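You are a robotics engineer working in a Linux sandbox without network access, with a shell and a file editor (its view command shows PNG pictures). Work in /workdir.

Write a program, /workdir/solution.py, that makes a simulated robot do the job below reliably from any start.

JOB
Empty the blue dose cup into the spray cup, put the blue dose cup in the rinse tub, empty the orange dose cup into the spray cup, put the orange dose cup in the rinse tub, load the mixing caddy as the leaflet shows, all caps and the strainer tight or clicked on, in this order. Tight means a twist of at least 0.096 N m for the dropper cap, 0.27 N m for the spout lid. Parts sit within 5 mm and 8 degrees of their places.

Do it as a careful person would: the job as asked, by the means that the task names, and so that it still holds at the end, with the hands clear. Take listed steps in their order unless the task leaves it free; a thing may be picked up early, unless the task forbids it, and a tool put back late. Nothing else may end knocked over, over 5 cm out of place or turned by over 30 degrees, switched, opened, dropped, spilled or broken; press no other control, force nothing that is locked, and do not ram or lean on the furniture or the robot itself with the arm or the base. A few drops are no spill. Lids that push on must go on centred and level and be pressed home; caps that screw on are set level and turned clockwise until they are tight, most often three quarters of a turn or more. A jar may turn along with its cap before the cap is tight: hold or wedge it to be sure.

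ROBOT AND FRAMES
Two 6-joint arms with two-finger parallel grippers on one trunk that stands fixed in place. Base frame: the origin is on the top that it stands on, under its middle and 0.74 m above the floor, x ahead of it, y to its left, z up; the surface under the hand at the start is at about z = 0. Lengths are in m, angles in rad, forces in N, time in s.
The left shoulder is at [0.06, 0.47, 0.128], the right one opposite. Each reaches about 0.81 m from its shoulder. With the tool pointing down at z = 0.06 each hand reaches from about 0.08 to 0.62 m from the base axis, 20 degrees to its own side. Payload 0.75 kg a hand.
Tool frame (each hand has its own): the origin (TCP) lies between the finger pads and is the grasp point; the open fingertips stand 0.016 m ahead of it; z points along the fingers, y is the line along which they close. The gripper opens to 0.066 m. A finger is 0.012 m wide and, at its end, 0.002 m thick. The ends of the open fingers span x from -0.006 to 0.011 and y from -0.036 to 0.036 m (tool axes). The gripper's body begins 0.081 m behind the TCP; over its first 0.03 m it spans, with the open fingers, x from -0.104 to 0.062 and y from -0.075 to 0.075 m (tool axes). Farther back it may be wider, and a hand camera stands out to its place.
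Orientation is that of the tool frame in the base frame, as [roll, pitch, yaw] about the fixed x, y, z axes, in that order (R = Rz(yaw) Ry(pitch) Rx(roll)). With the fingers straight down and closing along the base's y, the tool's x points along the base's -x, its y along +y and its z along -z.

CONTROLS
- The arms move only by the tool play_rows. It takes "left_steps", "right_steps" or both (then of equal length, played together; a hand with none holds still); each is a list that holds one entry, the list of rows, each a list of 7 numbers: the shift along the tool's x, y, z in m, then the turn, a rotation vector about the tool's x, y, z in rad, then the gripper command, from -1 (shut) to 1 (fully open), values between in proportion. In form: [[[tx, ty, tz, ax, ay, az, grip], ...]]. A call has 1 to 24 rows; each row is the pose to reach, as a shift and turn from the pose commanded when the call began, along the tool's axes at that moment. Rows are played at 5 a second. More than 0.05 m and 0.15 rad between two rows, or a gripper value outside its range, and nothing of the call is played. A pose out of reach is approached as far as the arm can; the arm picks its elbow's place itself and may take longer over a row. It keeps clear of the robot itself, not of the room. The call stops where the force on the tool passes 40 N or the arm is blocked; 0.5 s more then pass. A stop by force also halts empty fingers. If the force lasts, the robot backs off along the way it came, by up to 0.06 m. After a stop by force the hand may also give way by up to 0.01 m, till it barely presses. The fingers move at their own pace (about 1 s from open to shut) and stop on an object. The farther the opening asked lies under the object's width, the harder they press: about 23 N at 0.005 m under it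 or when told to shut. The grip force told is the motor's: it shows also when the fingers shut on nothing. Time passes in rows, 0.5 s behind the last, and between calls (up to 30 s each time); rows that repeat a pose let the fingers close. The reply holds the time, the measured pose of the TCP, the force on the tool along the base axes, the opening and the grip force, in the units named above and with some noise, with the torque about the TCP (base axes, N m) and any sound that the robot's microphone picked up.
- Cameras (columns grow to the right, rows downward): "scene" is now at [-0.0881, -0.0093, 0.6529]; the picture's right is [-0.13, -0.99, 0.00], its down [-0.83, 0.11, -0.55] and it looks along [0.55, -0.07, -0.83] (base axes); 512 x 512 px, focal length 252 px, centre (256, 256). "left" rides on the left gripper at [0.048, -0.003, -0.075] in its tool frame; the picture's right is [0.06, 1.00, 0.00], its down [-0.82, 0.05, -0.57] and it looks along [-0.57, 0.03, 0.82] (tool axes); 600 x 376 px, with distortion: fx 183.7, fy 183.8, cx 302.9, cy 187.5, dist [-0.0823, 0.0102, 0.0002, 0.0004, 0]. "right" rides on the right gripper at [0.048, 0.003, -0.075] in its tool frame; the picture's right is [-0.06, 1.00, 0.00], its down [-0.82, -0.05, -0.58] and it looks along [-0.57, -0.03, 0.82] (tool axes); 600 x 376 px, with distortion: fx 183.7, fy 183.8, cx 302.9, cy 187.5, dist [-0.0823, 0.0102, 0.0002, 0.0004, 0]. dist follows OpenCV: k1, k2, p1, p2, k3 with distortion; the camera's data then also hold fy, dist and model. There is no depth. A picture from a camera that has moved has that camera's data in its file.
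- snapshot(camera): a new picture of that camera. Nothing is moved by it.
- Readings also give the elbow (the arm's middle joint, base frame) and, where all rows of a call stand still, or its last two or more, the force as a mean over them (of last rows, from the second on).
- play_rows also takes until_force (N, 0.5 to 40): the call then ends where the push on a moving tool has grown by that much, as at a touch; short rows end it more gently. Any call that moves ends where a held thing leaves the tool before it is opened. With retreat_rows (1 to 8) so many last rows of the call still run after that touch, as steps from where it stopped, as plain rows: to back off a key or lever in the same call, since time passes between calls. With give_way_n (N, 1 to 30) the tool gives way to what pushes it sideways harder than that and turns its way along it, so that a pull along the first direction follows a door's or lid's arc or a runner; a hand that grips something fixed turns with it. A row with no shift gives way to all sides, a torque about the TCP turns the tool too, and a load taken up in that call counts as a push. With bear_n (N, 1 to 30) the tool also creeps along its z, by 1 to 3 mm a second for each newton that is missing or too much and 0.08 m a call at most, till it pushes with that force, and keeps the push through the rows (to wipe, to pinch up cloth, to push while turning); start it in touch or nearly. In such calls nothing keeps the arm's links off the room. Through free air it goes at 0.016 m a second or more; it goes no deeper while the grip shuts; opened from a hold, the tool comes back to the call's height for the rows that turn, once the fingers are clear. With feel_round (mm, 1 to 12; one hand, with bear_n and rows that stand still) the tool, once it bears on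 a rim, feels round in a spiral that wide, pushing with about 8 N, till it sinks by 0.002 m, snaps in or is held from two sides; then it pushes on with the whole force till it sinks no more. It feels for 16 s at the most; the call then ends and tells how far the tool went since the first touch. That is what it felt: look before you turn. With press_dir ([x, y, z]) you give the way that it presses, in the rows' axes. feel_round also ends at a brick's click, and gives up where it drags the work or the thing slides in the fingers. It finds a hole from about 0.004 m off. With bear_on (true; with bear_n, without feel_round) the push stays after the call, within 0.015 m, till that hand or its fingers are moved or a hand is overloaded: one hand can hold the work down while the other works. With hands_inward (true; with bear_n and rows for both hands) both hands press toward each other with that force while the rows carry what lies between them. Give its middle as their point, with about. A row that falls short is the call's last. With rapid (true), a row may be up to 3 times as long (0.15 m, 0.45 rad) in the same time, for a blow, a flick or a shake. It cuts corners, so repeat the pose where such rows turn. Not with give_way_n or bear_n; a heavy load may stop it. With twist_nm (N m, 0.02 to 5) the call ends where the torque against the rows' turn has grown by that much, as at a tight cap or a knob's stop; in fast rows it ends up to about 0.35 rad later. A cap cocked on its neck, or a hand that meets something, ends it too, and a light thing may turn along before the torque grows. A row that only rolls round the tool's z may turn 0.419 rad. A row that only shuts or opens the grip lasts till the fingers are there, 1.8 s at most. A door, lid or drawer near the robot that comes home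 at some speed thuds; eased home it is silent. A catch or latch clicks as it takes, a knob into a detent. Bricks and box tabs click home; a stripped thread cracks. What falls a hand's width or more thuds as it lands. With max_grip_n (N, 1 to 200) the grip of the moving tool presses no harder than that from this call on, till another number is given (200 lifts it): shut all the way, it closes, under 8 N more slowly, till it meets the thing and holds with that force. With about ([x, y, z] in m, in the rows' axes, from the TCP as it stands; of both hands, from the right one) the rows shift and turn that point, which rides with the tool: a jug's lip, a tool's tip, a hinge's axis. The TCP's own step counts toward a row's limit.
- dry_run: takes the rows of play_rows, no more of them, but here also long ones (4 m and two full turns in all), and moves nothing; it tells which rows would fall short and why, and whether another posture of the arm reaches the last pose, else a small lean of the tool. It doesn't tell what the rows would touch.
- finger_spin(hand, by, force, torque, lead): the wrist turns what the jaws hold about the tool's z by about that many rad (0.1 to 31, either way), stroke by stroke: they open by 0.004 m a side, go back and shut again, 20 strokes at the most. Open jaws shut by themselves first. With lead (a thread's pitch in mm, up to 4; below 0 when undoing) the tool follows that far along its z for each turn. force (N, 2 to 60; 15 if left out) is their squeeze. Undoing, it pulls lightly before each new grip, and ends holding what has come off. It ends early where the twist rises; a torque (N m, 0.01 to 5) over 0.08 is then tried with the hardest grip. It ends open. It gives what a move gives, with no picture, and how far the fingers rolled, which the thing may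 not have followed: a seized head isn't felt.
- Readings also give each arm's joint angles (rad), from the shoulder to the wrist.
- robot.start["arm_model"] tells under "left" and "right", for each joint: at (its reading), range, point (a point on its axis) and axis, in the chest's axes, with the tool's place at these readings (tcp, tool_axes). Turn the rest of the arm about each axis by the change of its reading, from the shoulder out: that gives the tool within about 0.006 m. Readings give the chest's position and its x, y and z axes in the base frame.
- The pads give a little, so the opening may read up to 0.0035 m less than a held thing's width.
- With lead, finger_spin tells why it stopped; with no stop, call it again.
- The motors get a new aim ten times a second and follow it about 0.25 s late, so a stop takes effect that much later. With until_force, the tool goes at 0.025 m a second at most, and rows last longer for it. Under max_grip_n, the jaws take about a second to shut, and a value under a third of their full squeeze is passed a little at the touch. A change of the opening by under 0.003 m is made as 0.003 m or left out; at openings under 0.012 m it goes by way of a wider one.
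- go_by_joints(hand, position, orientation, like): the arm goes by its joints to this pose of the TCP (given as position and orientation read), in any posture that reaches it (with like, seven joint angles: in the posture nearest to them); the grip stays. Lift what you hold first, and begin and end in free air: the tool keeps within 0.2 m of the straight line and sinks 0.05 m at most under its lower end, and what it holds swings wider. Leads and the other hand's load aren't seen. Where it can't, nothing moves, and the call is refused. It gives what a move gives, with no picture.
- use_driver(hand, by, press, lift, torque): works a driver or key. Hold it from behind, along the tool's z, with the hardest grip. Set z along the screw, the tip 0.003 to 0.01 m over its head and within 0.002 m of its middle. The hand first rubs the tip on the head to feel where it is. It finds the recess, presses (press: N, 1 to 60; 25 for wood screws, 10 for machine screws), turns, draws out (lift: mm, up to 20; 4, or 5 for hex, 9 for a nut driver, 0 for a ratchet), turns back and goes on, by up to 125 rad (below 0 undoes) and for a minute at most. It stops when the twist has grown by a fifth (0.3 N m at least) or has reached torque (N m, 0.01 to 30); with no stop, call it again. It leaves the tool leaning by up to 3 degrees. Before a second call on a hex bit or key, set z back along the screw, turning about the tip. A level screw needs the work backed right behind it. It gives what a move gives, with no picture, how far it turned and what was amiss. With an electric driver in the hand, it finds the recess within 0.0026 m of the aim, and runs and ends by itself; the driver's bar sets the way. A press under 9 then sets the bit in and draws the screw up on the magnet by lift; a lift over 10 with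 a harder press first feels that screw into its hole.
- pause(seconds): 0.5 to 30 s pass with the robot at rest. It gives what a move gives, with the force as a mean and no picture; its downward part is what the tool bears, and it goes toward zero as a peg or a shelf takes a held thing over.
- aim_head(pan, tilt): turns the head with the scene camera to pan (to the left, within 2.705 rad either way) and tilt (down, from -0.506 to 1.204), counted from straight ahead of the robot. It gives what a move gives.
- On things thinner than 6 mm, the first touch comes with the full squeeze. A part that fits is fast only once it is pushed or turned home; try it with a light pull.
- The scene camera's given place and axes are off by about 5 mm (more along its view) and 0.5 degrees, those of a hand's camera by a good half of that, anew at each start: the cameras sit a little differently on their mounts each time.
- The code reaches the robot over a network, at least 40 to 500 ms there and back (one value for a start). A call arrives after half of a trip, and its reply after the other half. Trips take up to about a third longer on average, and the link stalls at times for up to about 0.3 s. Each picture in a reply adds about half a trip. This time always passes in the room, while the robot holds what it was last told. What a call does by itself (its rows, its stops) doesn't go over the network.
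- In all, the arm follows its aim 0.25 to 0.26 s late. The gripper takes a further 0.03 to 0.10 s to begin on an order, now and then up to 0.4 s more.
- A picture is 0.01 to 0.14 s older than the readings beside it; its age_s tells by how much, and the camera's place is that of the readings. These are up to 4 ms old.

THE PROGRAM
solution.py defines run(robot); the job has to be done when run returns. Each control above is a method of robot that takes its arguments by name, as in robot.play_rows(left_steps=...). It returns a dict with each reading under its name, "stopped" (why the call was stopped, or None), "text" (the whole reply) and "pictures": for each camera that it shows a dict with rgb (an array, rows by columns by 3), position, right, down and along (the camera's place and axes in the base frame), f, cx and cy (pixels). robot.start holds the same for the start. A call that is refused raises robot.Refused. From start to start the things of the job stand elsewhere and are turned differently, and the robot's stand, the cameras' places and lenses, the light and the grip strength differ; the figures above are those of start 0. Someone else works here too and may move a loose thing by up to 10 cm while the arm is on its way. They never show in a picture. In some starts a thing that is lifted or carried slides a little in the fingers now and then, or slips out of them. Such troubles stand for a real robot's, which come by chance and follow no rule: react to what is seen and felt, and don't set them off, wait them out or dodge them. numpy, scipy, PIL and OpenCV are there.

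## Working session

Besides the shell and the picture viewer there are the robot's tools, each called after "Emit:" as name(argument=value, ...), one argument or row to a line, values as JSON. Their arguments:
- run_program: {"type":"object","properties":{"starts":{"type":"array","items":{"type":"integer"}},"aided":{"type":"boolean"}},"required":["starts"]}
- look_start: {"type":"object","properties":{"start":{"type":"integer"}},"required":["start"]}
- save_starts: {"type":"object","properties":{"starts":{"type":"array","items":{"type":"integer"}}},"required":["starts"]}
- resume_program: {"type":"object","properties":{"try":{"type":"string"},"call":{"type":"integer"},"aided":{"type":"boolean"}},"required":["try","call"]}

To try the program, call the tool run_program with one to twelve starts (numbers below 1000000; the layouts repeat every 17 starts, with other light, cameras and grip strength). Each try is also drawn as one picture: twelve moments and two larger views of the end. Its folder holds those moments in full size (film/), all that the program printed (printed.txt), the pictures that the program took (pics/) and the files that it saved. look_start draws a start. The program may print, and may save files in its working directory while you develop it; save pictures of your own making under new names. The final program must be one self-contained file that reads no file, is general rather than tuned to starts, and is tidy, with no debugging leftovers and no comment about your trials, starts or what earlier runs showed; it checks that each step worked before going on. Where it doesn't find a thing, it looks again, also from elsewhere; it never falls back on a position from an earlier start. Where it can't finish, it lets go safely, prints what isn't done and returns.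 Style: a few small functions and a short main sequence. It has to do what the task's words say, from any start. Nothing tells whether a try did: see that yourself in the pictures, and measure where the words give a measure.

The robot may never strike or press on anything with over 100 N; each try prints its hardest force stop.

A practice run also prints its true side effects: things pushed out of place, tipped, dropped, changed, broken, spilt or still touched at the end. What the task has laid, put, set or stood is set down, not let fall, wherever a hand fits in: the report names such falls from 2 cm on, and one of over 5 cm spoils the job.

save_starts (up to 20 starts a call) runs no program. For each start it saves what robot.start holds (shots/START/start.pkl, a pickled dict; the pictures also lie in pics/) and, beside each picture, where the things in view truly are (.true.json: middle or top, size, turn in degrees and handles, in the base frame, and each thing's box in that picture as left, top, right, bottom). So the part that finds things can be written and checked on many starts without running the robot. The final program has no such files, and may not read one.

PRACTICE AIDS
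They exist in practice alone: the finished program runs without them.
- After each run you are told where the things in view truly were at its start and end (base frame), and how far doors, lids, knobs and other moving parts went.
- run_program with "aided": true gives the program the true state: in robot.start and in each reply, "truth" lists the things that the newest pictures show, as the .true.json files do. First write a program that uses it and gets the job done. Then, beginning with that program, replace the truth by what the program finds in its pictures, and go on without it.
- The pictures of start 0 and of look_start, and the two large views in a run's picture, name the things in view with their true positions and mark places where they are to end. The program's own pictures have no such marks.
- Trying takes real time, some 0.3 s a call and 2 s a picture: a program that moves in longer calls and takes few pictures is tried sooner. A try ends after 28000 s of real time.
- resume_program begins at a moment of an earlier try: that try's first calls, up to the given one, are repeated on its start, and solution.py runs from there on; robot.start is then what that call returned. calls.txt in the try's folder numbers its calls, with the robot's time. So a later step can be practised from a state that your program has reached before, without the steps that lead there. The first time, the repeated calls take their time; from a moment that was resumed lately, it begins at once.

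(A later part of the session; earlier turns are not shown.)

```bash
cd /workdir; cat src/p4_world.py
```

```text
# ---------------------------------------------------------------- what is believed about robot and things

class Belief:
    """Mean and covariance of all unknown errors."""

    def __init__(self):
        self.mean, self.covariance = np.zeros(0), np.zeros((0, 0))

    def add(self, spreads):
        slot = np.arange(len(spreads)) + len(self.mean)
        self.mean, self.covariance = np.pad(self.mean, (0, len(slot))), np.pad(self.covariance, (0, len(slot)))
        self.loosen(slot, np.diag(np.square(spreads)))
        return slot

    def fade(self, slot, share):
        self.mean[slot] *= share
        self.covariance[slot] *= share
        self.covariance[:, slot] *= share

    def loosen(self, slot, covariance):
        self.covariance[np.ix_(slot, slot)] += covariance

    def saved(self):
        return self.mean.copy(), self.covariance.copy()

    def restore(self, saved):
        self.mean, self.covariance = saved[0].copy(), saved[1].copy()

    def twists(self, slot, pose_for):
        """How a pose that depends on a slot's errors moves with each error, in the base frame."""
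        poses = pose_for(self.mean[slot] + 1e-6 * np.eye(len(slot) + 1, len(slot)))
        twists = np.zeros((6, len(self.mean)))
        twists[:, slot] = adjoint(poses[-1]) @ gap(poses[-1], poses[:-1]).T / 1e-6
        return twists


def spread(across, height, tilt, yaw):
    return np.array([across, across, height, tilt, tilt, yaw])


MISSED_SHARE, FOUND_SHARE, LIKELY_SHARE, SURE_SHARE, WELL_FOUND_SHARE = 0.25, 0.4, 0.5, 0.72, 0.8
SLIDE_SPREAD, SLIDES = np.array([3 * MM, MM, 5 * MM, 1.5 * DEG, 8 * DEG, 1.5 * DEG]), np.arange(-6, 25, 3) * MM


class Head:
    """The scene camera."""

    def __init__(self, belief):
        self.belief, self.name, self.gain = belief, "scene", None
        self.slot = belief.add(spread(5 * MM, 8 * MM, 0.5 * DEG, 0.5 * DEG))

    def setting(self, told_pose):
        return told_pose

    def camera_at(self, told_pose, errors=None):
        return told_pose @ nudge(self.belief.mean[self.slot] if errors is None else errors)

    def forget_posture(self):
        """The head stays as it is."""


class ArmModel:
    """Where an arm truly is at given joint readings."""

    BASE, OFFSETS, SAG, REST, MOUNT, JAWS = *(slice(i, i + 6) for i in range(0, 30, 6)), 30
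    REST_SPREAD = spread(0.5 * MM, 0.5 * MM, 0.002, 0.002)

    def __init__(self, belief, name, mount):
        self.belief, self.name, self.gain = belief, name, None
        self.slot = belief.add(np.r_[spread(5 * MM, 4 * MM, 0.005, 0.005), [0.03] * 6, [0.008] * 6,
                                     self.REST_SPREAD, spread(3 * MM, 3 * MM, 0.006, 0.006), MM])
        self.told_shoulder, self.mount = shift(*SHOULDERS[name]), mount
        self.q, self.seen_at, self.width = np.zeros(6), np.zeros(6), OPENING

    def setting(self, told_pose):
        return joints_for(inverse(self.told_shoulder) @ told_pose @ inverse(self.mount))

    def links_at(self, q, errors=None):
        errors = self.belief.mean[self.slot] if errors is None else errors
        shoulder = self.told_shoulder @ nudge(errors[..., self.BASE])
        q = q + errors[..., self.OFFSETS] + errors[..., self.SAG] * gravity_loads(q)
        elbow, _, tool = link_poses(q)
        tool = displaced(shoulder @ tool, errors[..., self.REST]) @ shift(y=errors[..., self.JAWS])
        return shoulder @ turn(Z, q[..., 0]) @ turn(Y, q[..., 1]), shoulder @ elbow, tool

    def tool_at(self, q, errors=None):
        return self.links_at(q, errors)[2]

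    def camera_at(self, q, errors=None):
        errors = self.belief.mean[self.slot] if errors is None else errors
        return self.tool_at(q, errors) @ self.mount @ nudge(errors[..., self.MOUNT])

    def joints_to(self, tool):
        """The readings at which the tool truly has a pose."""
        errors = self.belief.mean[self.slot]
        tool = displaced(tool @ shift(y=-errors[self.JAWS]), -errors[self.REST])
        q = joints_for(inverse(self.told_shoulder @ nudge(errors[self.BASE])) @ tool) - errors[self.OFFSETS]
        return q - errors[self.SAG] * gravity_loads(q)

    @property
    def tool(self):
        return self.tool_at(self.q)

    def twists(self):
        return self.belief.twists(self.slot, lambda errors: self.tool_at(self.q, errors))

    def bodies(self, q=None, width=None):
        """Shapes and poses of fingers, hand and links."""
        upper_arm, forearm, tool = self.links_at(self.q if q is None else q)
        half = (self.width if width is None else width) / 2
        return ([(shape, tool @ shift(y=sign * half)) for sign, shape in FINGERS] + [(shape, tool) for shape in HAND_BLOCKS]
                + [(FOREARM_BLOCK, forearm), (UPPER_ARM_BLOCK, upper_arm)])

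    def forget_posture(self):
        """What the model left unexplained in one posture holds less in another."""
        share = np.exp(-0.03 - norm((self.q - self.seen_at)[:5]) / 0.7)
        self.belief.fade(self.slot[self.REST], share)
        self.belief.loosen(self.slot[self.REST], np.diag((1 - share ** 2) * self.REST_SPREAD ** 2))
        self.seen_at = self.q


class Thing:
    """A shape with its pose, kept in the frame of what carries it: the hand that holds it or the thing that it sits in."""

    def __init__(self, belief, name):
        self.belief, self.name = belief, name
        self.slot = belief.add(np.r_[np.zeros(6), 4 * MM])
        self.anchor, self.holder, self.base, self.known, self.doubted = np.eye(4), None, None, False, False
        self.goal, self.turned = None, 0.0

    @property
    def shape(self):
        return SHAPES[self.name]

    @property
    def frame(self):
        return self.holder.tool if self.holder else self.base.pose if self.base else np.eye(4)

    @property
    def local_pose(self):
        return self.anchor @ nudge(self.belief.mean[self.slot[:6]])

    @property
    def pose(self):
        return self.frame @ self.local_pose

    @property
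    def middle(self):
        return carry(self.pose, self.shape.middle[None])[0]

    def saved(self):
        return self.anchor, self.base, self.known, self.belief.saved()

    def restore(self, saved):
        self.anchor, self.base, self.known = saved[:3]
        self.belief.restore(saved[3])

    @property
    def rides(self):
        """Whether it sits on another part, and so on that part's axis."""
        return bool(self.base) and self.base.name not in FLATS

    def stack(self):
        """The thing and the parts that it sits on."""
        return [self] + (self.base.stack() if self.rides else [])

    def put(self, pose, spreads, holder=None, base=None):
        self.holder, self.base, self.known = holder, base, True
        self.anchor = inverse(self.frame) @ pose
        self.belief.fade(self.slot[:6], 0)
        self.loosen(spreads)

    def loosen(self, spreads):
        """Adds doubt along and about the room's axes, at the thing's middle; if held, the tool's axes, at the TCP."""
        steps = adjoint(inverse(self.pose) @ (self.frame if self.holder else shift(*self.middle))) * spreads
        steps[5] *= self.name in FLATS
        self.belief.loosen(self.slot[:6], steps @ steps.T)

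    def slide(self, drop):
        """Supposes that it has slid down between the fingers by about so much since it was gripped."""
        self.belief.mean[self.slot[:6]] = [*self.frame[Z, :3] * (-drop, 0, -drop) @ self.anchor[:3, :3], 0, 0, 0]
        self.loosen(SLIDE_SPREAD / 3)

    def refill(self, rise):
        """Supposes that a liquid in it has risen by about so much."""
        self.belief.mean[self.slot[6]] += rise
        self.belief.loosen(self.slot[6:], (3 * MM) ** 2)

    def jostle(self):
        """A thing that was touched may have shifted and tilted, and so may what it sits in."""
        self.loosen(spread(MM, 0, 0, 0.3 * DEG) if self.name in FLATS else
                    spread(0.1 * MM, 0.7 * MM, 0.1 * DEG, 0) if self.rides else spread(0.7 * MM, 0.5 * MM, 0.8 * DEG, 0))
        if self.base:
            self.base.jostle()

    def twists(self):
        """How its pose, and the level of a liquid in it, move with each error."""
        twists, carrier = np.zeros((7, len(self.belief.mean))), self.holder or self.base
        if carrier:
            twists[:6] = carrier.twists()[:6]
        twists[:6, self.slot[:6]], twists[6, self.slot[6]] = adjoint(self.pose), 1
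        return twists

    def placed(self, outline):
        """Outline points in the base frame, with a liquid's surface level."""
        pose, points = self.pose, outline["point"].copy()
        rise = self.belief.mean[self.slot[6]] - points[:, :2] @ pose[2, :2] / max(pose[2, 2], 0.5)
        points[:, 2] += outline["liquid"] * rise
        return carry(pose, points)


class World:
    """All things, and the ways to correct and find them in pictures."""

    def __init__(self, belief, arms):
        self.belief, self.arms, self.head = belief, arms, Head(belief)
        self.unseen_height, self.whim, self.random = 0.17, 0.0, np.random.default_rng(0)
        self.things = {name: Thing(belief, name) for name in (*FLATS, *PARTS)}

    def __getitem__(self, name):
        return self.things[name]

    def known(self, names=None):
        return [thing for name, thing in self.things.items() if thing.known and (names is None or name in names)]

    def load_of(self, arm):
        return next((thing for thing in self.known() if thing.holder is arm), None)

    def whims(self, *shape):
        """Random extra costs, so that what has failed is not tried again in just the same way."""
        return self.whim * self.random.random(shape)

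    def bodies(self, without=()):
        return FIXTURES + [(thing.shape, thing.pose) for thing in self.known() if thing not in without]

    def obstacles(self, thing):
        """What stands in a thing's way on the table."""
        return [body for body in self.bodies([thing]) if body[0].height > 0.01]

    def view(self, camera, picture):
        bodies = [body for arm in self.arms for body in arm.bodies()[:len(FINGERS) if arm is camera else None]]
        return View(camera, picture, bodies)

    def visible_outline(self, view, thing):
        pose = thing.pose
        outline = thing.shape.outline(carry(inverse(pose), view.eye[None])[0])
        pixels, inside = view.project(carry(pose, outline["point"]))
        spacing = np.clip(view.focal[0] * thing.shape.reach / norm(thing.middle - view.eye) / 15, 0.7, 3)
        outline = outline[inside][np.unique((pixels[inside] / spacing).round() @ (1, 2000), return_index=True)[1]]
        outline = outline[~hidden(view.eye, carry(pose, outline["point"]), [(thing.shape, pose)], -0.5 * MM)]
        return outline[~hidden(view.eye, thing.placed(outline), view.robot_bodies + self.bodies([thing]), 1.5 * MM)]

    def measure(self, view, thing, outline, camera_twists, zoom, blur):
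        """Finds the edges near a thing's outline, and how they would move with its pose against the camera."""
        points, rotation = thing.placed(outline), thing.pose[:3, :3]
        pixels = view.project(points)[0]
        slopes = np.stack([view.project(points + 1e-5 * axis)[0] - pixels for axis in np.eye(3)], -1) / 1e-5
        tangents, outward = ((slopes @ (outline[field] @ rotation.T)[..., None])[..., 0] for field in ("tangent", "outward"))
        normals = unit(tangents)[:, ::-1] * (1, -1)
        normals *= np.where((normals * outward).sum(-1, keepdims=True) < 0, -1, 1)
        pulls = (normals[:, None] @ slopes)[:, 0]
        rows = np.c_[pulls, np.cross(points, pulls), outline["liquid"] * (pulls @ rotation[:, 2])]
        twists = thing.twists() - np.pad(camera_twists, ((0, 1), (0, 0)))
        frame = np.pad(adjoint(shift(*thing.middle)), (0, 1))
        floor = frame @ np.diag(np.r_[spread(blur, blur, *[0.1 * MM / thing.shape.reach + 2 * blur] * 2), 0] ** 2) @ frame.T
        doubt = np.sqrt(np.abs(((rows @ (twists @ self.belief.covariance @ twists.T + floor)) * rows).sum(-1)))
        reach = np.maximum(np.minimum(1.5 + 2.5 * doubt, 28) * zoom, 2)
        return Sighting(rows, twists, floor, reach, *find_edges(view, outline, pixels, normals, reach))

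    def rough_fit(self, view, things, slot):
        """The errors in a slot, drawn from the belief, that make things resemble a picture best."""
        random, covariance = np.random.default_rng(0), self.belief.covariance[np.ix_(slot, slot)]
        twists = {thing: (thing.twists()[:6] - view.twists())[:, slot] for thing in things}
        leaders = np.zeros((30, len(slot)))
        for scatter in (1, 0.4, 0.2, 0.1):
            jitter = random.multivariate_normal(0 * leaders[0], covariance, (22, len(leaders)), check_valid="ignore")
            draws = (leaders + scatter * jitter).reshape(-1, len(slot))
            ratings = sum(resemblance(view, thing.shape, nudge(draws @ twist.T) @ thing.pose) for thing, twist in twists.items())
            leaders = draws[np.argsort(-ratings)[np.arange(30) // 3]]
        return self.belief.mean[slot] + leaders[0]

    def correct(self, view, things, keep_robot=False, vague_slot=None):
        """Fits the belief to the outlines of things in a picture; gives for each the share that was found."""
        belief, prior, zoom, settled = self.belief, self.belief.mean.copy(), 1.0, 0
        view.refresh()
        if vague_slot is not None:
            belief.mean[vague_slot], zoom = self.rough_fit(view, things, vague_slot), 0.4
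            view.refresh()
        camera_twists, blur = (0 * view.twists(), 1.2 * MM) if keep_robot else (view.twists(), 0.15 * MM)
        for round_number in range(12):
            if round_number % 2 == 0:
                outlines = {thing: self.visible_outline(view, thing) for thing in things}
            sightings = {thing: self.measure(view, thing, outline, camera_twists, zoom, blur)
                         for thing, outline in outlines.items() if len(outline) >= 10}
            if not sightings:
                belief.mean = prior
                return {}
            start = belief.mean.copy()
            for sharpness in (0.4, 1, 1):
                parts = [sighting.evidence(belief.mean - start, start - prior, sharpness) for sighting in sightings.values()]
                information, pull = (sum(part) for part in zip(*parts))
                covariance = np.linalg.solve(np.eye(len(prior)) + belief.covariance @ information, belief.covariance)
                belief.mean = prior + covariance @ pull
            view.refresh()
            zoom *= 0.62
            settled += all(sighting.reach.max() <= 2 for sighting in sightings.values())
            if settled == 2:
                break
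        belief.covariance = (covariance + covariance.T) / 2
        return {thing: sighting.found_share() for thing, sighting in sightings.items() if len(sighting.offsets) >= 16}

    def follow_up(self, thing, view):
        """Tries whether a thing that a picture does not bear out well has shifted a little; gives the share found."""
        belief, before = self.belief, self.belief.saved()
        share = self.correct(view, [thing]).get(thing, 0)
        kept, needed = belief.saved() if share >= FOUND_SHARE else before, max(share + 0.12, 0.55)
        stack = thing.stack()
        guesses = [(None, None), (None, np.concatenate([part.slot[:6] for part in stack]))]
        for drop, vague_slot in guesses + [(drop, None) for drop in SLIDES if thing.holder]:
            belief.restore(before)
            if drop is None:
                self.unsettle(thing)
            else:
                thing.slide(drop)
            better = self.correct(view, stack, vague_slot=vague_slot).get(thing, 0)
            if better > needed:
                share, kept, needed = better, belief.saved(), better + 0.03
        belief.restore(kept)
        view.refresh()
        return share

    def unsettle(self, thing):
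        """Adds as much doubt as a thing can have shifted; a cap moves mostly with its jar."""
        thing.refill(0)
        if thing.holder:
            thing.loosen(SLIDE_SPREAD)
        elif not thing.base:
            thing.loosen(self.resting_spread(thing, 4 * MM))
        elif thing.rides:
            thing.loosen(spread(0.3 * MM, 2 * MM, 0.7 * DEG, 0))
            self.unsettle(thing.base)
        else:
            thing.loosen(spread(3 * MM, 2 * MM, 3 * DEG, 0))

    def floor_under(self, points, without=()):
        """Height of what a thing would stand on at these places."""
        floor = np.zeros(points.shape[:-1])
        for flat in self.known(FLOOR_HEIGHTS):
            if flat not in without:
                local = carry(inverse(flat.pose), points)[..., :2]
                floor = np.maximum(floor, FLOOR_HEIGHTS[flat.name] * (np.abs(local) < flat.shape.corners[0, 2, :2]).all(-1))
        return floor

    def resting(self, thing, spots, lying):
        """Poses of a thing that stands or lies with its middle over spots, given as x, y and heading."""
        poses = shift(spots[:, 0], spots[:, 1]) @ turn(Z, spots[:, 2])
        if thing.name in FLATS:
            return poses
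        poses = poses @ turn(Y, lying * thing.shape.lying_tilt) @ shift(*-thing.shape.middle)
        poses[:, 2, 3] += self.floor_under(spots) + (thing.shape.lying_height if lying else thing.shape.height / 2)
        return poses

    def rate(self, thing, poses, views):
        """How well the pictures that should show it agree with a thing at each pose."""
        shape, others = thing.shape, self.bodies([thing])
        middles = carry(poses, UP[None] * shape.height if thing.name in FLATS else shape.opaque.middle[None])[:, 0]
        total, weights = np.zeros(len(poses)), np.zeros(len(poses))
        for view in views:
            seen = np.nonzero(view.project(middles)[1])[0]
            if thing.name not in FLATS:
                seen = seen[~hidden(view.eye, middles[seen], view.robot_bodies + others, 0)]
            if len(seen):
                weight = np.clip(view.focal[0] * shape.reach / norm(middles[seen] - view.eye) / 12, 0, 1)
                total[seen] += weight * resemblance(view, shape, poses[seen])
                weights[seen] += weight
        return total / (weights + 0.05 * len(views))

    def likely_spots(self, thing, views, low, high, lying):
        """Places between two corners where the pictures show one of the thing's colours and nothing else stands."""
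        shape = thing.shape.opaque
        step = np.clip(shape.reach / 5, 3 * MM, 7 * MM)
        spots = grid(np.arange(low[0], high[0], step), np.arange(low[1], high[1], step), [0])
        middles = carry(self.resting(thing, spots, lying), shape.middle[None])[:, 0]
        hits, looks, colours = np.zeros((2, len(spots))), np.zeros(len(spots)), np.unique(shape.colours)[:, None]
        for view in views:
            shades, inside = view.shades_at(middles)
            hits += [colour_table()[shades, colours].max(0), colour_table(True)[shades, colours].max(0)] * inside[None]
            looks += inside
        chosen = (hits[0] > 0.25 * looks) | (hits[1] > 0.55 * looks) & (self.floor_under(spots) == 0)
        if thing.name not in FLATS:
            chosen[chosen] = clearance(middles[chosen], self.bodies([thing])) > 0.6 * min(shape.radius, shape.height / 2)
        return spots[chosen]

    def search(self, thing, views, low=TABLE_LOW, high=TABLE_HIGH, ruled_out=()):
        """For each way to rest, the pose between two corners that resembles the pictures most, with its rating; the best first."""
        random, finds = np.random.default_rng(0), []
        for lying, headings in WAYS_TO_REST.get(thing.name, STANDING_OR_LYING):
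            spots = self.likely_spots(thing, views, low, high, lying)
            for place in ruled_out:
                spots = spots[norm(spots[:, :2] - place[:2]) > 0.035]
            spots = (spots[:, None] + np.outer(headings, UP)).reshape(-1, 3)
            if not len(spots):
                continue
            spots = spots[random.permutation(len(spots))[:20000]]
            for scatter in (1, 0.6, 0.3, 0):
                poses = self.resting(thing, spots, lying)
                ratings = self.rate(thing, poses, views)
                leaders = spots[np.argsort(-ratings)[:int(3 + 27 * scatter)]]
                jitter = scatter * random.normal(size=(20, len(leaders), 3)) * (3 * MM, 3 * MM, 3 * MM / thing.shape.reach)
                spots = np.concatenate([leaders, (leaders + jitter).reshape(-1, 3)])
            finds.append((poses[ratings.argmax()], ratings.max() - 0.04 * lying))
        return sorted((find for find in finds if find[1] > (0.2 if ruled_out else 0.3)), key=lambda find: -find[1])

    def locate(self, things, views, low=TABLE_LOW, high=TABLE_HIGH):
        """Finds things anew; the large ones take their places first, as a part of them may look like a small one."""
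        for thing in sorted(things, key=lambda thing: -thing.shape.height):
            for pose, _ in self.search(thing, views, low, high)[:1]:
                self.adopt(thing, pose, views)

    def reconsider(self, thing, views, place, reach, ruled_out=()):
        """Of a thing's believed pose, the seat that it was last brought to and resting poses near by, takes the one that fits best."""
        low, high = np.clip([place[:2] - reach, place[:2] + reach], TABLE_LOW, TABLE_HIGH)
        before, finds = thing.saved(), self.search(thing, views, low, high, ruled_out)
        choices = ([(thing.goal.pose, thing.goal.base)] if thing.goal else []) + [(pose, None) for pose, _ in finds]
        for pose, _ in finds:
            if tilt_of(pose) == 0 and self.at_edge(thing, pose):
                leans = shift(z=thing.shape.height / 2 + 4 * MM) @ turn(Z, np.arange(6) * 60 * DEG) @ turn(Y, 25 * DEG)
                choices += [(leaning, None) for leaning in pose @ leans @ shift(*-thing.shape.middle)]
        best, kept = thing.known and self.agreement(thing, views) + 0.04, before
        for pose, base in choices:
            if best > 0.85:
                break
            self.adopt(thing, pose, views, base)
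            agreement = self.agreement(thing, views, unseen=0)
            if agreement > max(best, 0.6 if base else 0):
                best, kept = agreement, thing.saved()
            thing.restore(before)
        thing.restore(kept)

    def adopt(self, thing, pose, views, base=None):
        """Takes a pose for a thing and fits it to the nearest pictures."""
        thing.put(pose, np.zeros(6), base=base)
        self.unsettle(thing)
        for view in nearest_views(thing, views):
            self.correct(view, [thing], keep_robot=True)

    def agreement(self, thing, views, unseen=FOUND_SHARE):
        """The share of a thing's outline that the nearest pictures show."""
        before, shares = self.belief.saved(), []
        for view in nearest_views(thing, views):
            thing.loosen(spread(MM, MM, 0, 0))
            shares += self.correct(view, [thing], keep_robot=True).values()
            self.belief.restore(before)
        return np.mean(shares) if shares else unseen

    def at_edge(self, thing, pose):
        """Whether a part could touch floors of different heights."""
        return thing.name not in FLATS and np.ptp(self.floor_under(
            carry(pose, thing.shape.middle[None]) + circle(16) * (4 * MM + (thing.shape.reach if lies(pose) else thing.shape.radius))))

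    def resting_spread(self, thing, across):
        """The doubt about a resting pose: little in height and tilt, unless it may lean on an edge."""
        shape, lying = thing.shape, lies(thing.pose)
        if thing.name in FLATS:
            return spread(across, 0.05 * MM, 0.0005, across / shape.reach)
        if self.at_edge(thing, thing.pose):
            return spread(across, 3 * MM, min(6 * MM / shape.reach, 15 * DEG), across / shape.reach)
        return spread(across, (0.2 + 0.8 * lying) * MM, (0.2 + 2 * lying) * DEG, across / shape.reach)


def nearest_views(thing, views):
    return sorted(views, key=lambda view: norm(view.eye - thing.middle))[:8][::-1]


@dataclass
class Sighting:
    """The edges found near one thing's outline in one picture."""
    rows: np.ndarray
    twists: np.ndarray
    floor: np.ndarray
    reach: np.ndarray
    offsets: np.ndarray
    sureness: np.ndarray

    def evidence(self, since_search, before_search, sharpness):
        """Information matrix and vector; edges far from the present fit count little."""
        scale = self.reach / 4
        misfit = sharpness * (self.offsets - self.rows @ (self.twists @ since_search)) / scale
        weighted = self.rows.T * self.sureness / (1 + misfit ** 2) / scale ** 2
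        information = weighted @ self.rows
        soften = np.linalg.inv(np.eye(7) + information @ self.floor)
        pull = weighted @ self.offsets + information @ self.twists @ before_search
        return self.twists.T @ soften @ information @ self.twists, self.twists.T @ soften @ pull

    def found_share(self):
        return np.mean((np.abs(self.offsets) < 1) & (self.sureness > 0.08))


def clearance(points, bodies):
    """Distance from points to the nearest of the bodies, up to 4 cm."""
    flat = points.reshape(-1, 3)
    distance = np.full(len(flat), 0.04)
    for shape, pose in bodies:
        near = np.nonzero(norm(flat - (pose[:3, :3] @ shape.middle + pose[:3, 3])) < shape.reach + 0.04)[0]
        distance[near] = np.minimum(distance[near], shape.distance(carry(inverse(pose), flat[near])))
    return distance.reshape(points.shape[:-1])
```

```bash
cd /workdir; cat src/p6_looking.py; cat dev/pr.py; cat dev/sheet.py; ls runs | grep -E "start(160|167|14|31|48|65|82|99|116|133|150)$"; ls runs/*/log.pkl | wc -l
```

```text
# ---------------------------------------------------------------- looking

TOUR = ((0.33, 0.06, 0.28), (0.48, 0.25, 0.27), (0.33, 0.38, 0.25), (0.15, 0.2, 0.25),
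        (0.2, 0.02, 0.25), (0.42, 0.05, 0.26), (0.33, 0.05, 0.3), (0.35, 0.25, 0.33))


class Cell:
    """The robot with what it believes."""

    def __init__(self, robot):
        belief = Belief()
        self.robot, self.arms = robot, [Arm(robot, belief, name) for name in SHOULDERS]
        self.world, self.view = World(belief, self.arms), None
        self.arms[0].partner, self.arms[1].partner = self.arms[::-1]
        for camera in *self.arms, self.world.head:
            camera.gain = white_balance(robot.start["pictures"][camera.name]["rgb"])

    def picture(self, camera):
        self.view = self.world.view(camera, self.robot.snapshot(camera=camera.name)["pictures"][camera.name])
        if camera in self.arms:
            camera.q = self.view.setting
        return self.view

    def look(self, camera, *focus, vague=False):
        """Takes a picture and corrects the belief with it; gives for each thing the share of its outline that was found."""
        world = self.world
        camera.forget_posture()
        view, before = self.picture(camera), world.belief.saved()
        shares = world.correct(view, world.known(), vague_slot=camera.slot if vague else None)
        shares.pop(world["leaflet"], None)
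        strays = [thing for thing, share in shares.items()
                  if share < (WELL_FOUND_SHARE if thing in focus or thing.holder else FOUND_SHARE)]
        if strays and not vague:
            world.belief.restore(before)
            world.correct(view, [thing for thing in world.known() if thing not in strays])
            shares.update({thing: world.follow_up(thing, view) for thing in strays if thing in focus or not thing.rides})
        for thing, share in shares.items():
            thing.doubted = share < (0.6 if thing.doubted else MISSED_SHARE)
        return shares

    def aim(self, arm, target, distance, earlier=(), side=None):
        """Points a hand's camera at a place."""
        travel(self.world, arm, *islice(viewpoints(self.world, arm, np.asarray(target), distance, earlier, side), 0, 24, 3))

    def free_arms(self, near=0):
        """The arms that hold nothing, the one nearer to a place first."""
        return sorted((arm for arm in self.arms if not self.world.load_of(arm)), key=lambda arm: norm(arm.told_shoulder[:3, 3] - near))

    def rest(self, *arms):
        """Takes some free arms, or all, out of the way, the higher hand first."""
        for arm in 2 * sorted(arms or self.free_arms(), key=lambda arm: -arm.tool[2, 3]):
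            if effort(arm.q, HOME) > 0.1:
                with suppress(Trouble):
                    travel(self.world, arm, HOME)

    @contextmanager
    def wary_of(self, thing):
        """Keeps the hands above a thing that may be anywhere."""
        self.rest()
        self.world.unseen_height = thing.shape.height + 0.01
        try:
            yield
        finally:
            self.world.unseen_height = 0


def tour(cell, vague_looks=0):
    """Pictures of the whole table from the free hands."""
    views = []
    for arm in cell.free_arms():
        postures = []
        for x, y, distance in TOUR:
            with suppress(Trouble):
                cell.aim(arm, (x, y * np.sign(arm.told_shoulder[Y, 3]), 0), distance + cell.world.whims() / 30, postures)
                cell.look(arm, vague=len(postures) < vague_looks)
                postures.append(arm.q)
                views.append(cell.view)
        cell.rest(arm)
    return views


def look_round(cell, place, distance, count):
    """Pictures of a place from several sides, from the nearest free hand that can take them."""
    views = []
    for arm in cell.free_arms(place):
        with suppress(Trouble):
            while len(views) < count:
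                if arm.partner in cell.free_arms():
                    cell.rest(arm.partner)
                cell.aim(arm, place, distance, [view.setting for view in views if view.camera is arm])
                cell.look(arm)
                views.append(cell.view)
    return views


def find_furniture(cell):
    """Finds caddy, boards and tub in the scene picture: the cups' board is left of the caddy, the bottles' right of it."""
    world, view = cell.world, cell.picture(cell.world.head)
    for name in FLOOR_HEIGHTS:
        low, high = TABLE_LOW.copy(), TABLE_HIGH.copy()
        if name.endswith("board"):
            (low if name == "cup board" else high)[Y] = world["caddy"].middle[Y]
        for pose, _ in world.search(world[name], [view], low, high):
            world[name].put(pose, world.resting_spread(world[name], 8 * MM))
    world.correct(view, world.known())
    for flat in world.known():
        world.unsettle(flat)
    return view


def survey(cell):
    """Looks over the whole table with both hands, which also shows the errors of arms and cameras, and finds all things."""
    world = cell.world
    for arm in cell.arms:
        arm.follow([HOME])
    views = [find_furniture(cell), *tour(cell, vague_looks=3)]
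    world.correct(views[0], world.known())
    for view in views:
        view.refresh()
    world.locate([world[name] for name in FLOOR_HEIGHTS if not world[name].known], views)
    world.locate([world["leaflet"]], views, low=world["caddy"].middle[:2] + (0.08, -0.4))
    world.locate([world[name] for name in PARTS], views)
    world.unseen_height = 0
    for thing in sorted((world[name] for name in PARTS), key=lambda thing: (not thing.known, thing.middle[Y])):
        with suppress(Trouble):
            find(cell, thing)


def inspect(cell, thing):
    """Looks at a thing closely from two sides and decides anew how it rests; tells how surely it is there, more so if seated."""
    world = cell.world
    views = look_round(cell, thing.middle, 0.07 + 1.2 * thing.shape.reach, 2) or [cell.picture(world.head)]
    world.reconsider(thing, views, thing.middle, 0.025)
    thing.doubted = False
    return world.agreement(thing, views) + 0.33 * bool(thing.base)


def hollowness(view, end, radius):
    """How much darker than its rim the end of a cap is inside, on both sides of the line of sight."""
    face, arc = along(end[:3, 3], end[:3, 2], view.eye - end[:3, 3]), radius * circle(36)[6:13]
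    return 1 - max(view.brightness(carry(face, 0.5 * side)) / (view.brightness(carry(face, 0.88 * side)) + 1) for side in (arc, -arc))


def find_open_end(cell, cap):
    """Looks at those ends of a loose cap that can be seen, and turns the belief over if its top is the hollow one."""
    turned_over, evidence = shift(z=cap.shape.height) @ turn(X, np.pi), 0
    for end, sign in (turned_over, 1), (np.eye(4), -1):
        for arm in cell.free_arms(cap.middle):
            with suppress(Trouble):
                cell.aim(arm, (cap.pose @ end)[:3, 3], 0.08, side=-(cap.pose @ end)[:3, 2])
                cell.look(arm, cap)
                evidence += sign * (hollowness(cell.view, cap.pose @ end, cap.shape.radius) - 0.27)
                break
    if evidence > 0:
        cap.put(cap.pose @ turned_over, spread(MM, 0.5 * MM, DEG, DEG))


def hunt(cell, thing, place, reach, ruled_out, best):
    """Looks over an area and inspects the likeliest places there; gives the better of that find and the best so far."""
    world = cell.world
    views = [cell.picture(world.head), *(tour(cell) if reach == 1 else look_round(cell, place, 0.24, 4))]
    for _ in range(3):
        thing.known = False
        world.reconsider(thing, views, place, reach, ruled_out)
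        if not thing.known:
            break
        ruled_out.append(thing.middle)
        best = max(best, (inspect(cell, thing), thing.saved()), key=lambda found: found[0])
        if best[0] > SURE_SHARE:
            break
    thing.restore(best[1])
    return best


def find(cell, thing):
    """Makes sure where a thing is: looks where it was last seen, then round that place, then over the whole table."""
    place, ruled_out = thing.middle, []
    with cell.wary_of(thing) if thing.doubted else nullcontext():
        best = thing.known and inspect(cell, thing), thing.saved()
    for reach, enough in [(0.14, SURE_SHARE)] * thing.known + [(1, SURE_SHARE), (1, LIKELY_SHARE)]:
        if best[0] < enough:
            with cell.wary_of(thing):
                best = hunt(cell, thing, place, reach, ruled_out, best)
    if best[0] < LIKELY_SHARE and not thing.base:
        raise Trouble(f"the {thing.name} is nowhere to be seen")
    if thing.name in (*DROPPER_CAPS, "dust cap") and not thing.base:
        find_open_end(cell, thing)
# picture-only replay of an untraced run: pr.py RUN [steps]
import os,sys,glob
run=sys.argv[1]; out=f'/workdir/view/pr_{run}'; os.makedirs(out,exist_ok=True); os.chdir(out)
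if os.path.exists('out.txt'): os.remove('out.txt')
sys.path.insert(0,'/workdir/dev')
import full
from full import *
class End(BaseException): pass
if len(sys.argv)>3: exec(sys.argv[3])
class Fake:
    class Refused(Exception): pass
    def __init__(s,run):
        d=f'/workdir/runs/{run}'; s.files=sorted((f for f in glob.glob(d+'/pics/*.png') if not os.path.basename(f).startswith('000_')),key=lambda f:int(os.path.basename(f).split('_')[0]))
        s.start=pickle.load(open(sys.argv[2],'rb'))[0][2]
        s.start['pictures']={c:s.load(f'{d}/pics/000_{c}.png') for c in('scene','left','right')}
        s.pose={h:told_tool(s.start,h) for h in('left','right')}; s.width={h:.066 for h in s.pose}; s.i=0
    def load(s,f):
        p=json.load(open(f[:-3]+'json')); p['rgb']=cv2.imread(f)[...,::-1].copy(); return p
    def reply(s):
        r=dict(s.start); r.pop('pictures'); r.pop('truth',None); r['text']=''; r['stopped']=None
        for a in G['cell'].arms:
            h=a.name; q=joints_for(inverse(a.told_shoulder)@s.pose[h]); T=a.nominal_tool(q-a.lead(q,0))
            r[h+'_position']=T[:3,3].tolist(); r[h+'_orientation']=Rotation.from_matrix(T[:3,:3]).as_euler('xyz').tolist(); r[h+'_width']=s.width[h]
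        return r
    def go_by_joints(s,hand,position,orientation,like):
        s.pose[hand]=pose_of(position,Rotation.from_euler('xyz',orientation).as_matrix()); return s.reply()
    def play_rows(s,**k):
        for h in s.pose:
            if h+'_steps' in k:
                row=np.array(k[h+'_steps'][0][-1]); s.pose[h]=s.pose[h]@nudge(row[:6]); w=(row[6]+1)*.033; s.width[h]=w if w>.001 else .0315
        return s.reply()
    def dry_run(s,**k): return s.reply()
    def pause(s,**k): return s.reply()
    def snapshot(s,camera):
        if s.i>=len(s.files): raise End('over')
        f=s.files[s.i]; s.i+=1
        if camera not in os.path.basename(f): raise End(f'diverged {f} vs {camera}')
        note('PIC',os.path.basename(f)); G.get('hook',int)(int(os.path.basename(f).split('_')[0])); r=s.reply(); r['pictures']={camera:s.load(f)}
        for a in G['cell'].arms:
            if a.name==camera: q=a.setting(told_camera(r['pictures'][camera])); note('QGAP',(q-a.q).round(3)); a.q=q
        return r
try: full.run(Fake(sys.argv[1]))
except End as e: print(e)
import glob,re,json,sys
from PIL import Image, ImageDraw
run,a,b=sys.argv[1],int(sys.argv[2]),int(sys.argv[3])
cols=int(sys.argv[4]) if len(sys.argv)>4 else 3
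n=lambda f:int(re.search(r'pics/(\d+)_',f).group(1))
sel=sorted([f for f in glob.glob(f'/workdir/runs/{run}/pics/*.png') if a<=n(f)<=b],key=n)
w=1500//cols; h=w*376//600
W=Image.new('RGB',(w*cols,h*((len(sel)+cols-1)//cols)))
for i,f in enumerate(sel):
    im=Image.open(f).convert('RGB').resize((w,h)); d=ImageDraw.Draw(im)
    j=json.load(open(f[:-4]+'.json'))
    d.text((4,4),f.split('/')[-1]+' '+str([round(x,3) for x in j['position']]),fill=(255,0,0))
    W.paste(im,(w*(i%cols),h*(i//cols)))
W.save('/workdir/view/sheet.png'); print(len(sel))
041_start31
043_start48
045_start65
048_start99
050_start116
051_start133
055_start150
059_start160
059_start167
176
```

```bash
cd /workdir; export OMP_NUM_THREADS=1; nproc; ls runs/041_start31 runs/043_start48 runs/045_start65 runs/048_start99; python3 dev/sheet.py 059_start167 470 517 6; cat src/p5_motion.py
```

```text
1
runs/041_start31:
calls.txt
ck_0.pkl
ck_1.pkl
ck_10.pkl
ck_11.pkl
ck_12.pkl
ck_13.pkl
ck_14.pkl
ck_15.pkl
ck_16.pkl
ck_17.pkl
ck_18.pkl
ck_19.pkl
ck_2.pkl
ck_20.pkl
ck_21.pkl
ck_22.pkl
ck_23.pkl
ck_24.pkl
ck_3.pkl
ck_4.pkl
ck_5.pkl
ck_6.pkl
ck_7.pkl
ck_8.pkl
ck_9.pkl
ck_end.pkl
film
film.png
log.pkl
moves.pkl
out.txt
ov
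pics
printed.txt
solution.py
views

runs/043_start48:
calls.txt
ck_0.pkl
ck_1.pkl
ck_10.pkl
ck_11.pkl
ck_12.pkl
ck_13.pkl
ck_14.pkl
ck_15.pkl
ck_16.pkl
ck_17.pkl
ck_18.pkl
ck_19.pkl
ck_2.pkl
ck_20.pkl
ck_21.pkl
ck_22.pkl
ck_23.pkl
ck_3.pkl
ck_4.pkl
ck_5.pkl
ck_6.pkl
ck_7.pkl
ck_8.pkl
ck_9.pkl
ck_end.pkl
film
film.png
log.pkl
moves.pkl
out.txt
ov
pics
printed.txt
solution.py
views

runs/045_start65:
calls.txt
film
film.png
pics
printed.txt
solution.py

runs/048_start99:
calls.txt
ck_0.pkl
ck_1.pkl
ck_10.pkl
ck_11.pkl
ck_12.pkl
ck_13.pkl
ck_14.pkl
ck_15.pkl
ck_16.pkl
ck_17.pkl
ck_18.pkl
ck_19.pkl
ck_2.pkl
ck_20.pkl
ck_21.pkl
ck_22.pkl
ck_23.pkl
ck_3.pkl
ck_4.pkl
ck_5.pkl
ck_6.pkl
ck_7.pkl
ck_8.pkl
ck_9.pkl
ck_end.pkl
film
film.png
log.pkl
moves.pkl
out.txt
ov
pics
printed.txt
solution.py
9


# ---------------------------------------------------------------- moving an arm

STIFFNESS = np.array([43, 265, 227, 10, 37, 10])
HOME = np.array([0, -0.45, 1.65, 0, 1.9, 0])
SAFE_BODY_GAP = 0.039  # a hand that would come nearer to the robot's body may be refused


def subdivided(waypoints, pace):
    """The joint waypoints after the first, with more between them so that the tool steps no farther than the pace."""
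    steps = []
    for start, end in zip(waypoints[:-1], waypoints[1:]):
        tools = link_poses(np.linspace(start, end, 9))[2]
        ways = gap(tools[:-1], tools[1:])
        count = 8 * max(norm(ways[:, :3]).max(), norm(ways[:, 3:]).max() / 3, np.abs(end - start).max() / 50) / pace
        steps.append(np.linspace(start, end, int(count) + 2)[1:])
    return np.concatenate(steps)


def straight(start, end, spacing=0.01):
    """Poses on the straight way from one pose to another, the first left out."""
    way = gap(start, end)
    count = int(max(norm(way[:3]), norm(way[3:]) / 8) / spacing) + 1
    return start @ nudge(np.linspace(0, 1, count + 1)[1:, None] * way)


def told_tool(reply, side):
    return pose_of(reply[side + "_position"], Rotation.from_euler("xyz", reply[side + "_orientation"]).as_matrix())


class Arm(ArmModel):
    """Drives an arm so that it comes to rest where it should, in spite of its joints' friction."""

    def __init__(self, robot, belief, name):
        super().__init__(belief, name, inverse(told_tool(robot.start, name)) @ told_camera(robot.start["pictures"][name]))
        self.robot, self.opening, self.learned, self.snaps = robot, OPENING, np.zeros((2, 6)), 0
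        self.partner = self.stopped = self.grip = None
        self.read(robot.start)
        self.guess_command()

    def read(self, reply):
        self.q = joints_for(inverse(self.told_shoulder) @ told_tool(reply, self.name))
        self.width, self.reply = reply[self.name + "_width"], reply
        self.snaps += "snap" in reply["text"].partition("heard:")[2]

    def nominal_tool(self, q):
        return self.told_shoulder @ link_poses(q)[2]

    def guess_command(self):
        """At the start and after any stop, the commanded pose is only roughly known."""
        self.command, self.adrift = np.minimum(self.q + self.lead(self.q, 0), JOINTS_HIGH + 0.03), True

    def fix_command(self):
        """Makes the commanded pose known by commanding it as a whole, which the robot may refuse near the other arm."""
        tool = self.nominal_tool(self.command)
        angles = Rotation.from_matrix(tool[:3, :3]).as_euler("xyz")
        with suppress(self.robot.Refused):
            self.read(self.robot.go_by_joints(hand=self.name, position=tool[:3, 3].tolist(), orientation=angles.tolist(),
                                              like=self.reply[self.name + "_joint angles"]))
            self.adrift = False

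    def rows_to(self, commands, opening):
        """Joint commands as the robot takes them: steps from the commanded pose, with the fingers' opening."""
        steps = gap(self.nominal_tool(self.command), self.nominal_tool(commands))
        return {self.name + "_steps": [np.c_[steps, np.full(len(steps), 2 * opening / OPENING - 1)].tolist()]}

    def send(self, commands, **options):
        """Plays joint commands as rows; false if the robot stopped on the way."""
        if self.adrift:
            self.fix_command()
        commands = subdivided([self.command, *commands], 0.044)
        for first in range(0, len(commands), 24):
            batch = commands[first:first + 24]
            self.read(self.robot.play_rows(**self.rows_to(batch, self.opening), **options))
            self.partner.read(self.reply)
            self.command = batch[-1]
            if self.reply["stopped"] or "out of reach" in self.reply["text"]:
                self.stopped = self.reply["stopped"] or "out of reach"
                self.guess_command()
                self.partner.guess_command()
                return False
        return True

    def body_gap(self, q, opening):
        """How near the hand comes to the robot's own body."""
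        hand = np.concatenate([carry(pose, shape.skin) for shape, pose in self.bodies(q, opening)[:-2]], -2)
        return clearance(hand, FIXTURES).min(-1)

    def is_allowed(self, tool, opening, spare):
        """Asks whether the robot would let the hand take a pose, with some room to spare."""
        if self.body_gap(self.joints_to(tool), opening) > SAFE_BODY_GAP:
            return True
        if abs(self.width - opening) > 4 * MM:
            self.set_fingers(opening)
        nearer = shift(*spare * unit((self.told_shoulder - tool)[:3, 3] * (1, 1, 0))) @ tool
        return "no clear posture" not in self.robot.dry_run(**self.rows_to(self.joints_to(nearer[None]), opening))["text"]

    def lead(self, q, way):
        """How far a command has to lie beyond each joint to move it down (-1), to hold it (0) or to move it up (1)."""
        shoulder = max(0.015 * np.sin(q[1] + q[2]) + 0.018 * np.sin(q[1] + UPPER_BEND), 0.004)
        sag = np.array([0, -shoulder, -0.008, 0, 0, 0]) + self.learned[0]
        friction = np.array([0.003, 0.9 * shoulder, 0.008, 0.002, 0.003, 0.003]) + self.learned[1]
        return sag + way * friction

    def jacobian(self):
        """Shift and turn of the TCP, in the base's axes, for each joint."""
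        tools = self.nominal_tool(self.q + 1e-6 * np.eye(7, 6))
        return np.kron(np.eye(2), tools[-1, :3, :3]) @ gap(tools[-1], tools[:-1]).T / 1e-6

    def follow(self, waypoints, pace=0.035, free=True, push=None, **options):
        """Goes through joint waypoints. In free air it learns the friction; in touch it can keep pushing with a force."""
        bias = 0 if push is None else self.jacobian()[:3].T @ push / STIFFNESS
        least = np.array([0.5, 0.7, 0.7, 1, 1, 2]) * (0.001 if push is None else 0.004)
        way, previous, commands = np.zeros(6), self.q, []
        for q in subdivided([self.q, *waypoints], pace):
            moves = np.abs(q - previous) > least
            way, previous = np.where(moves, np.sign(q - previous), way), np.where(moves, q, previous)
            commands.append(q + self.lead(q, way) + bias)
        arrived = self.send(commands + commands[-1:] * 2 + [q + self.lead(q, 0) + bias], **options)
        if arrived and free and push is None:
            lesson = np.array([0.3 * way ** 2, 0.12 * way]) * (q - self.q)
            self.learned = np.clip(self.learned + lesson, [[-0.04], [-0.003]], [[0.04], [0.004]])
        return arrived

    def go(self, waypoints, pace, **options):
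        if not self.follow(waypoints, pace, **options):
            raise Trouble(f"the {self.name} arm was stopped: {self.stopped}")

    def glide(self, tool, pace=0.02, **options):
        """Moves the tool on a straight line."""
        path = self.joints_to(straight(self.tool, tool, min(pace, 0.01)))
        if (limit_room(path) < -0.05).any():
            raise Trouble(f"the {self.name} arm cannot reach there")
        self.go(path, pace, **options)

    def settle(self, tool, tolerance, point=(0, 0, 0), pace=0.02):
        """Goes straight to a pose and corrects until a point of the tool is near enough to where it should be; height counts half."""
        for _ in range(6):
            self.glide(tool, pace)
            miss = carry(self.tool, np.array([point])) - carry(tool, np.array([point]))
            if norm(miss[0] * (1, 1, 0.5)) < tolerance and norm(gap(tool, self.tool)[3:]) < 15 * tolerance:
                break

    def set_fingers(self, opening, force=200):
        self.opening = np.clip(opening, 0, OPENING)
        self.send([self.command] * 4, max_grip_n=force)


def limit_room(q):
    """How far joints stay inside their limits; an elbow that is too straight counts less, as it hardly moves the hand."""
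    over_low = np.maximum(q - JOINTS_LOW, (q - JOINTS_LOW) * (1, 1, 0.25, 1, 1, 1))
    return np.minimum(over_low, JOINTS_HIGH - q).min(-1)


def room(world, arm, q, width=None, load=None, without=()):
    """For each set of joint readings, the gap between the arm, with a load (thing, pose in the tool), and all else."""
    bodies = arm.bodies(q, max(arm.width, arm.opening) if width is None else width)[:-1]
    points = [carry(pose, shape.skin) for shape, pose in bodies]
    padding = [np.full(len(shape.skin), 0 if i < len(FINGERS) else 5 * MM) for i, (shape, _) in enumerate(bodies)]
    without = [*without, world.load_of(arm)]
    if load:
        points.append(carry(arm.tool_at(q) @ load[1], load[0].shape.skin))
        padding.append(np.zeros(len(load[0].shape.skin)))
        without.append(load[0])
    points = np.concatenate(points, -2)
    gaps = np.minimum(clearance(points, world.bodies(without) + arm.partner.bodies()), points[..., 2] - world.unseen_height)
    return (np.minimum(gaps, TABLE_HIGH[0] - points[..., 0]) - np.concatenate(padding)).min(-1)


def effort(start, end):
    return norm((end - start) * (1, 1, 0.8, 0.4, 0.4, 0.2))


def levelled(arm, path, load_pose):
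    """A joint path with the tool turned as little as is needed to keep its load upright, or to right it step by step."""
    tools = arm.tool_at(path)
    loads = tools @ load_pose
    allowed = np.clip(tilt_of(arm.tool @ load_pose) - 0.1 * (1 + np.arange(len(path))), 0, tilt_of(loads))
    righting = Rotation.from_rotvec(unit(np.cross(loads[:, :3, 2], UP)) * (tilt_of(loads) - allowed)[:, None])
    return arm.joints_to(pose_of(tools[:, :3, 3], righting.as_matrix() @ tools[:, :3, :3]))


def detours(arm, goal):
    """Ways round, the short ones first: up from the start, in toward the arm's easy reach, and out and down to the goal."""
    random, ends, routes = np.random.default_rng(0), arm.tool_at(np.array([arm.q, goal])), []
    shoulder = arm.told_shoulder[:3, 3]
    easy = shoulder + 0.36 * unit((ends[:, :3, 3].mean(0) - shoulder) * (1, 1, 0)) + 0.08 * UP
    for _ in range(300):
        lifted = shift(z=random.uniform(0, 0.16, 2)) @ ends
        drawn_in = shift(*(random.random() * (random.normal(easy, 0.05) - lifted[:, :3, 3])).T) @ lifted
        stops = arm.joints_to(np.array([lifted[0], *drawn_in, lifted[1]]))
        routes.append([q for q in stops if random.random() < 0.65 and limit_room(q) > -0.05] or [HOME])
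    yield from sorted(routes, key=lambda route: effort(np.array([arm.q, *route]), np.array([*route, goal])).sum())


def plan_path(world, arm, goal, load, wanted):
    """A joint path to a goal that keeps a cup upright and, but for its ends, keeps a wanted gap to everything."""
    if limit_room(goal) < -0.05:
        return None
    margin = room(world, arm, np.array([arm.q, goal]), load=load) - 2 * MM
    if margin[1] < -8 * MM:
        return None
    for route in chain([[]], detours(arm, goal)):
        path = subdivided([arm.q, *route, goal], 0.02)
        if load and load[0].name in OPEN_CUPS:
            path = levelled(arm, path, load[1])
            if limit_room(path).min() < -0.05 or np.abs(np.diff([arm.q, *path], axis=0)).max() > 0.5:
                continue
        places = arm.tool_at(path)[:, :3, 3]
        from_ends = norm(places[:, None] - [arm.tool[:3, 3], places[-1]])
        needed = np.minimum((margin + 0.2 * np.maximum(from_ends - 0.01, 0)).min(-1), wanted)
        if all((room(world, arm, path[first::4], load=load) >= needed[first::4]).all() for first in range(min(4, len(path)))):
            return path if load and load[0].name in OPEN_CUPS else [*route, goal]
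    return None


def travel(world, arm, *goals):
    """Moves an arm by its joints, round all that stands in the way, to the first of some goals that it can get to."""
    load = world.load_of(arm) and (world.load_of(arm), world.load_of(arm).local_pose)
    for wanted, goal in product((0.02, 0.007), goals):
        path = plan_path(world, arm, goal, load, wanted)
        if path is not None:
            return arm.go(path, 0.022 if load or wanted < 0.02 else 0.035)
    raise Trouble(f"no clear way for the {arm.name} arm")


def viewpoints(world, arm, target, distance, earlier, side):
    """Joint readings from which the hand's camera sees a point, from a given side, and if possible unlike earlier ones."""
    tilt, heading, roll, farther = grid(np.array([5, 20, 35, 50, 62, 75]) * DEG, np.arange(0, 360, 30) * DEG,
                                        np.arange(0, 360, 45) * DEG, [1, 1.4, 2]).T
    q = arm.joints_to(shift(*target) @ turn(Z, heading) @ turn(Y, np.pi - tilt) @ turn(Z, roll) @ shift(-0.02, 0, -distance * farther))
    costs = effort(arm.q, q) + 8 * farther + np.where((limit_room(q) > 0.05) & (np.abs(q[:, 3::2]) < (1.7, 2.3)).all(-1), 0, np.inf)
    if side is not None:
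        costs[unit(arm.camera_at(q)[:, :3, 3] - target) @ side < 0.65] = np.inf
    if len(earlier):
        costs -= 2 * norm(q[:, None] - np.array(earlier)).min(-1).clip(0, 1.5)
    bodies = [(shape, pose) for shape, pose in world.bodies() + arm.partner.bodies()
              if shape.distance(carry(inverse(pose), target[None])) > 0.012]
    for candidate in q[cheapest(costs)]:
        if not hidden(arm.camera_at(candidate)[:3, 3], target[None], bodies, 0.01)[0] and room(world, arm, candidate) > 0.02:
            yield candidate
```

View /workdir/view/sheet.png

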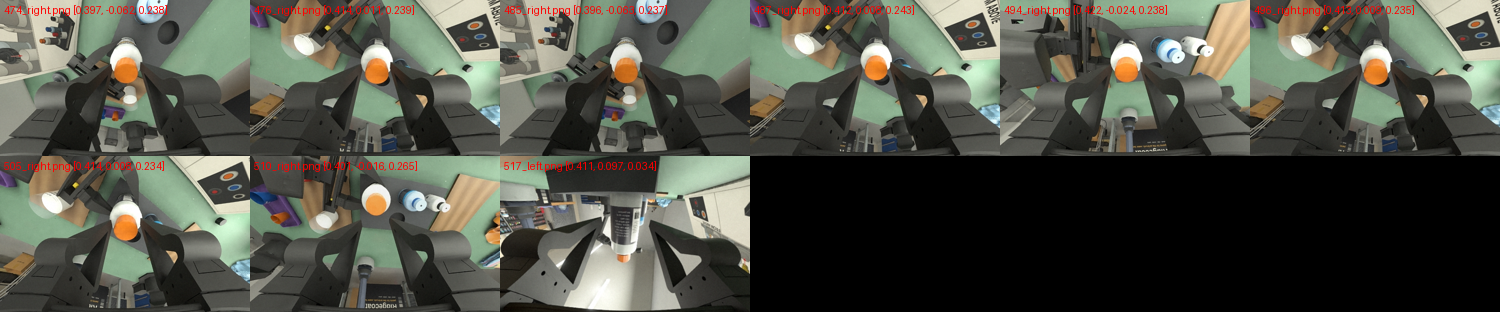

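Emit:
save_starts(
  starts=[160,167],
)

```text
shots/160: start.pkl, pics/000_scene.true.json, pics/000_right.true.json, pics/000_left.true.json
shots/167: start.pkl, pics/000_scene.true.json, pics/000_right.true.json, pics/000_left.true.json
```

```bash
cd /workdir; export OMP_NUM_THREADS=1; python3 dev/sheet.py 059_start167 900 1055 6; tail -170 runs/059_start167/calls.txt | cut -c1-110 | head -60
```

```text
36
872 2142.4 s play_rows
873 2143.9 s play_rows
874 2145.6 s play_rows
875 2149.3 s play_rows
876 2150.8 s play_rows
877 2152.5 s play_rows
878 2152.7 s snapshot
879 2157.4 s play_rows
880 2157.6 s snapshot
881 2159.7 s play_rows
882 2161.2 s play_rows
883 2162.9 s play_rows
884 2166.7 s play_rows
885 2168.2 s play_rows
886 2169.9 s play_rows
887 2170.1 s snapshot
888 2174.7 s play_rows
889 2174.9 s snapshot
890 2176.9 s play_rows
891 2178.6 s play_rows
892 2182.3 s play_rows
893 2183.8 s play_rows
894 2185.6 s play_rows
895 2185.8 s snapshot
896 2190.3 s play_rows
897 2190.5 s snapshot
898 2192.6 s play_rows
899 2194.3 s play_rows
900 2198.0 s play_rows
901 2199.5 s play_rows
902 2202.1 s play_rows
903 2202.3 s snapshot
904 2206.9 s play_rows
905 2207.1 s snapshot
906 2209.1 s play_rows
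907 2210.8 s play_rows
908 2214.0 s play_rows
909 2215.7 s play_rows
910 2217.6 s play_rows
911 2217.8 s snapshot
912 2222.3 s play_rows
913 2222.4 s snapshot
914 2224.7 s play_rows
915 2226.4 s play_rows
916 2228.1 s play_rows
917 2230.0 s play_rows
918 2231.4 s play_rows
919 2233.1 s play_rows
920 2234.8 s play_rows
921 2235.0 s snapshot
922 2238.5 s play_rows
923 2240.2 s play_rows
924 2241.9 s play_rows
925 2244.5 s play_rows
926 2244.7 s snapshot
927 2248.0 s go_by_joints
928 2253.5 s play_rows
929 2256.0 s play_rows
930 2256.9 s go_by_joints
931 2258.4 s play_rows
```

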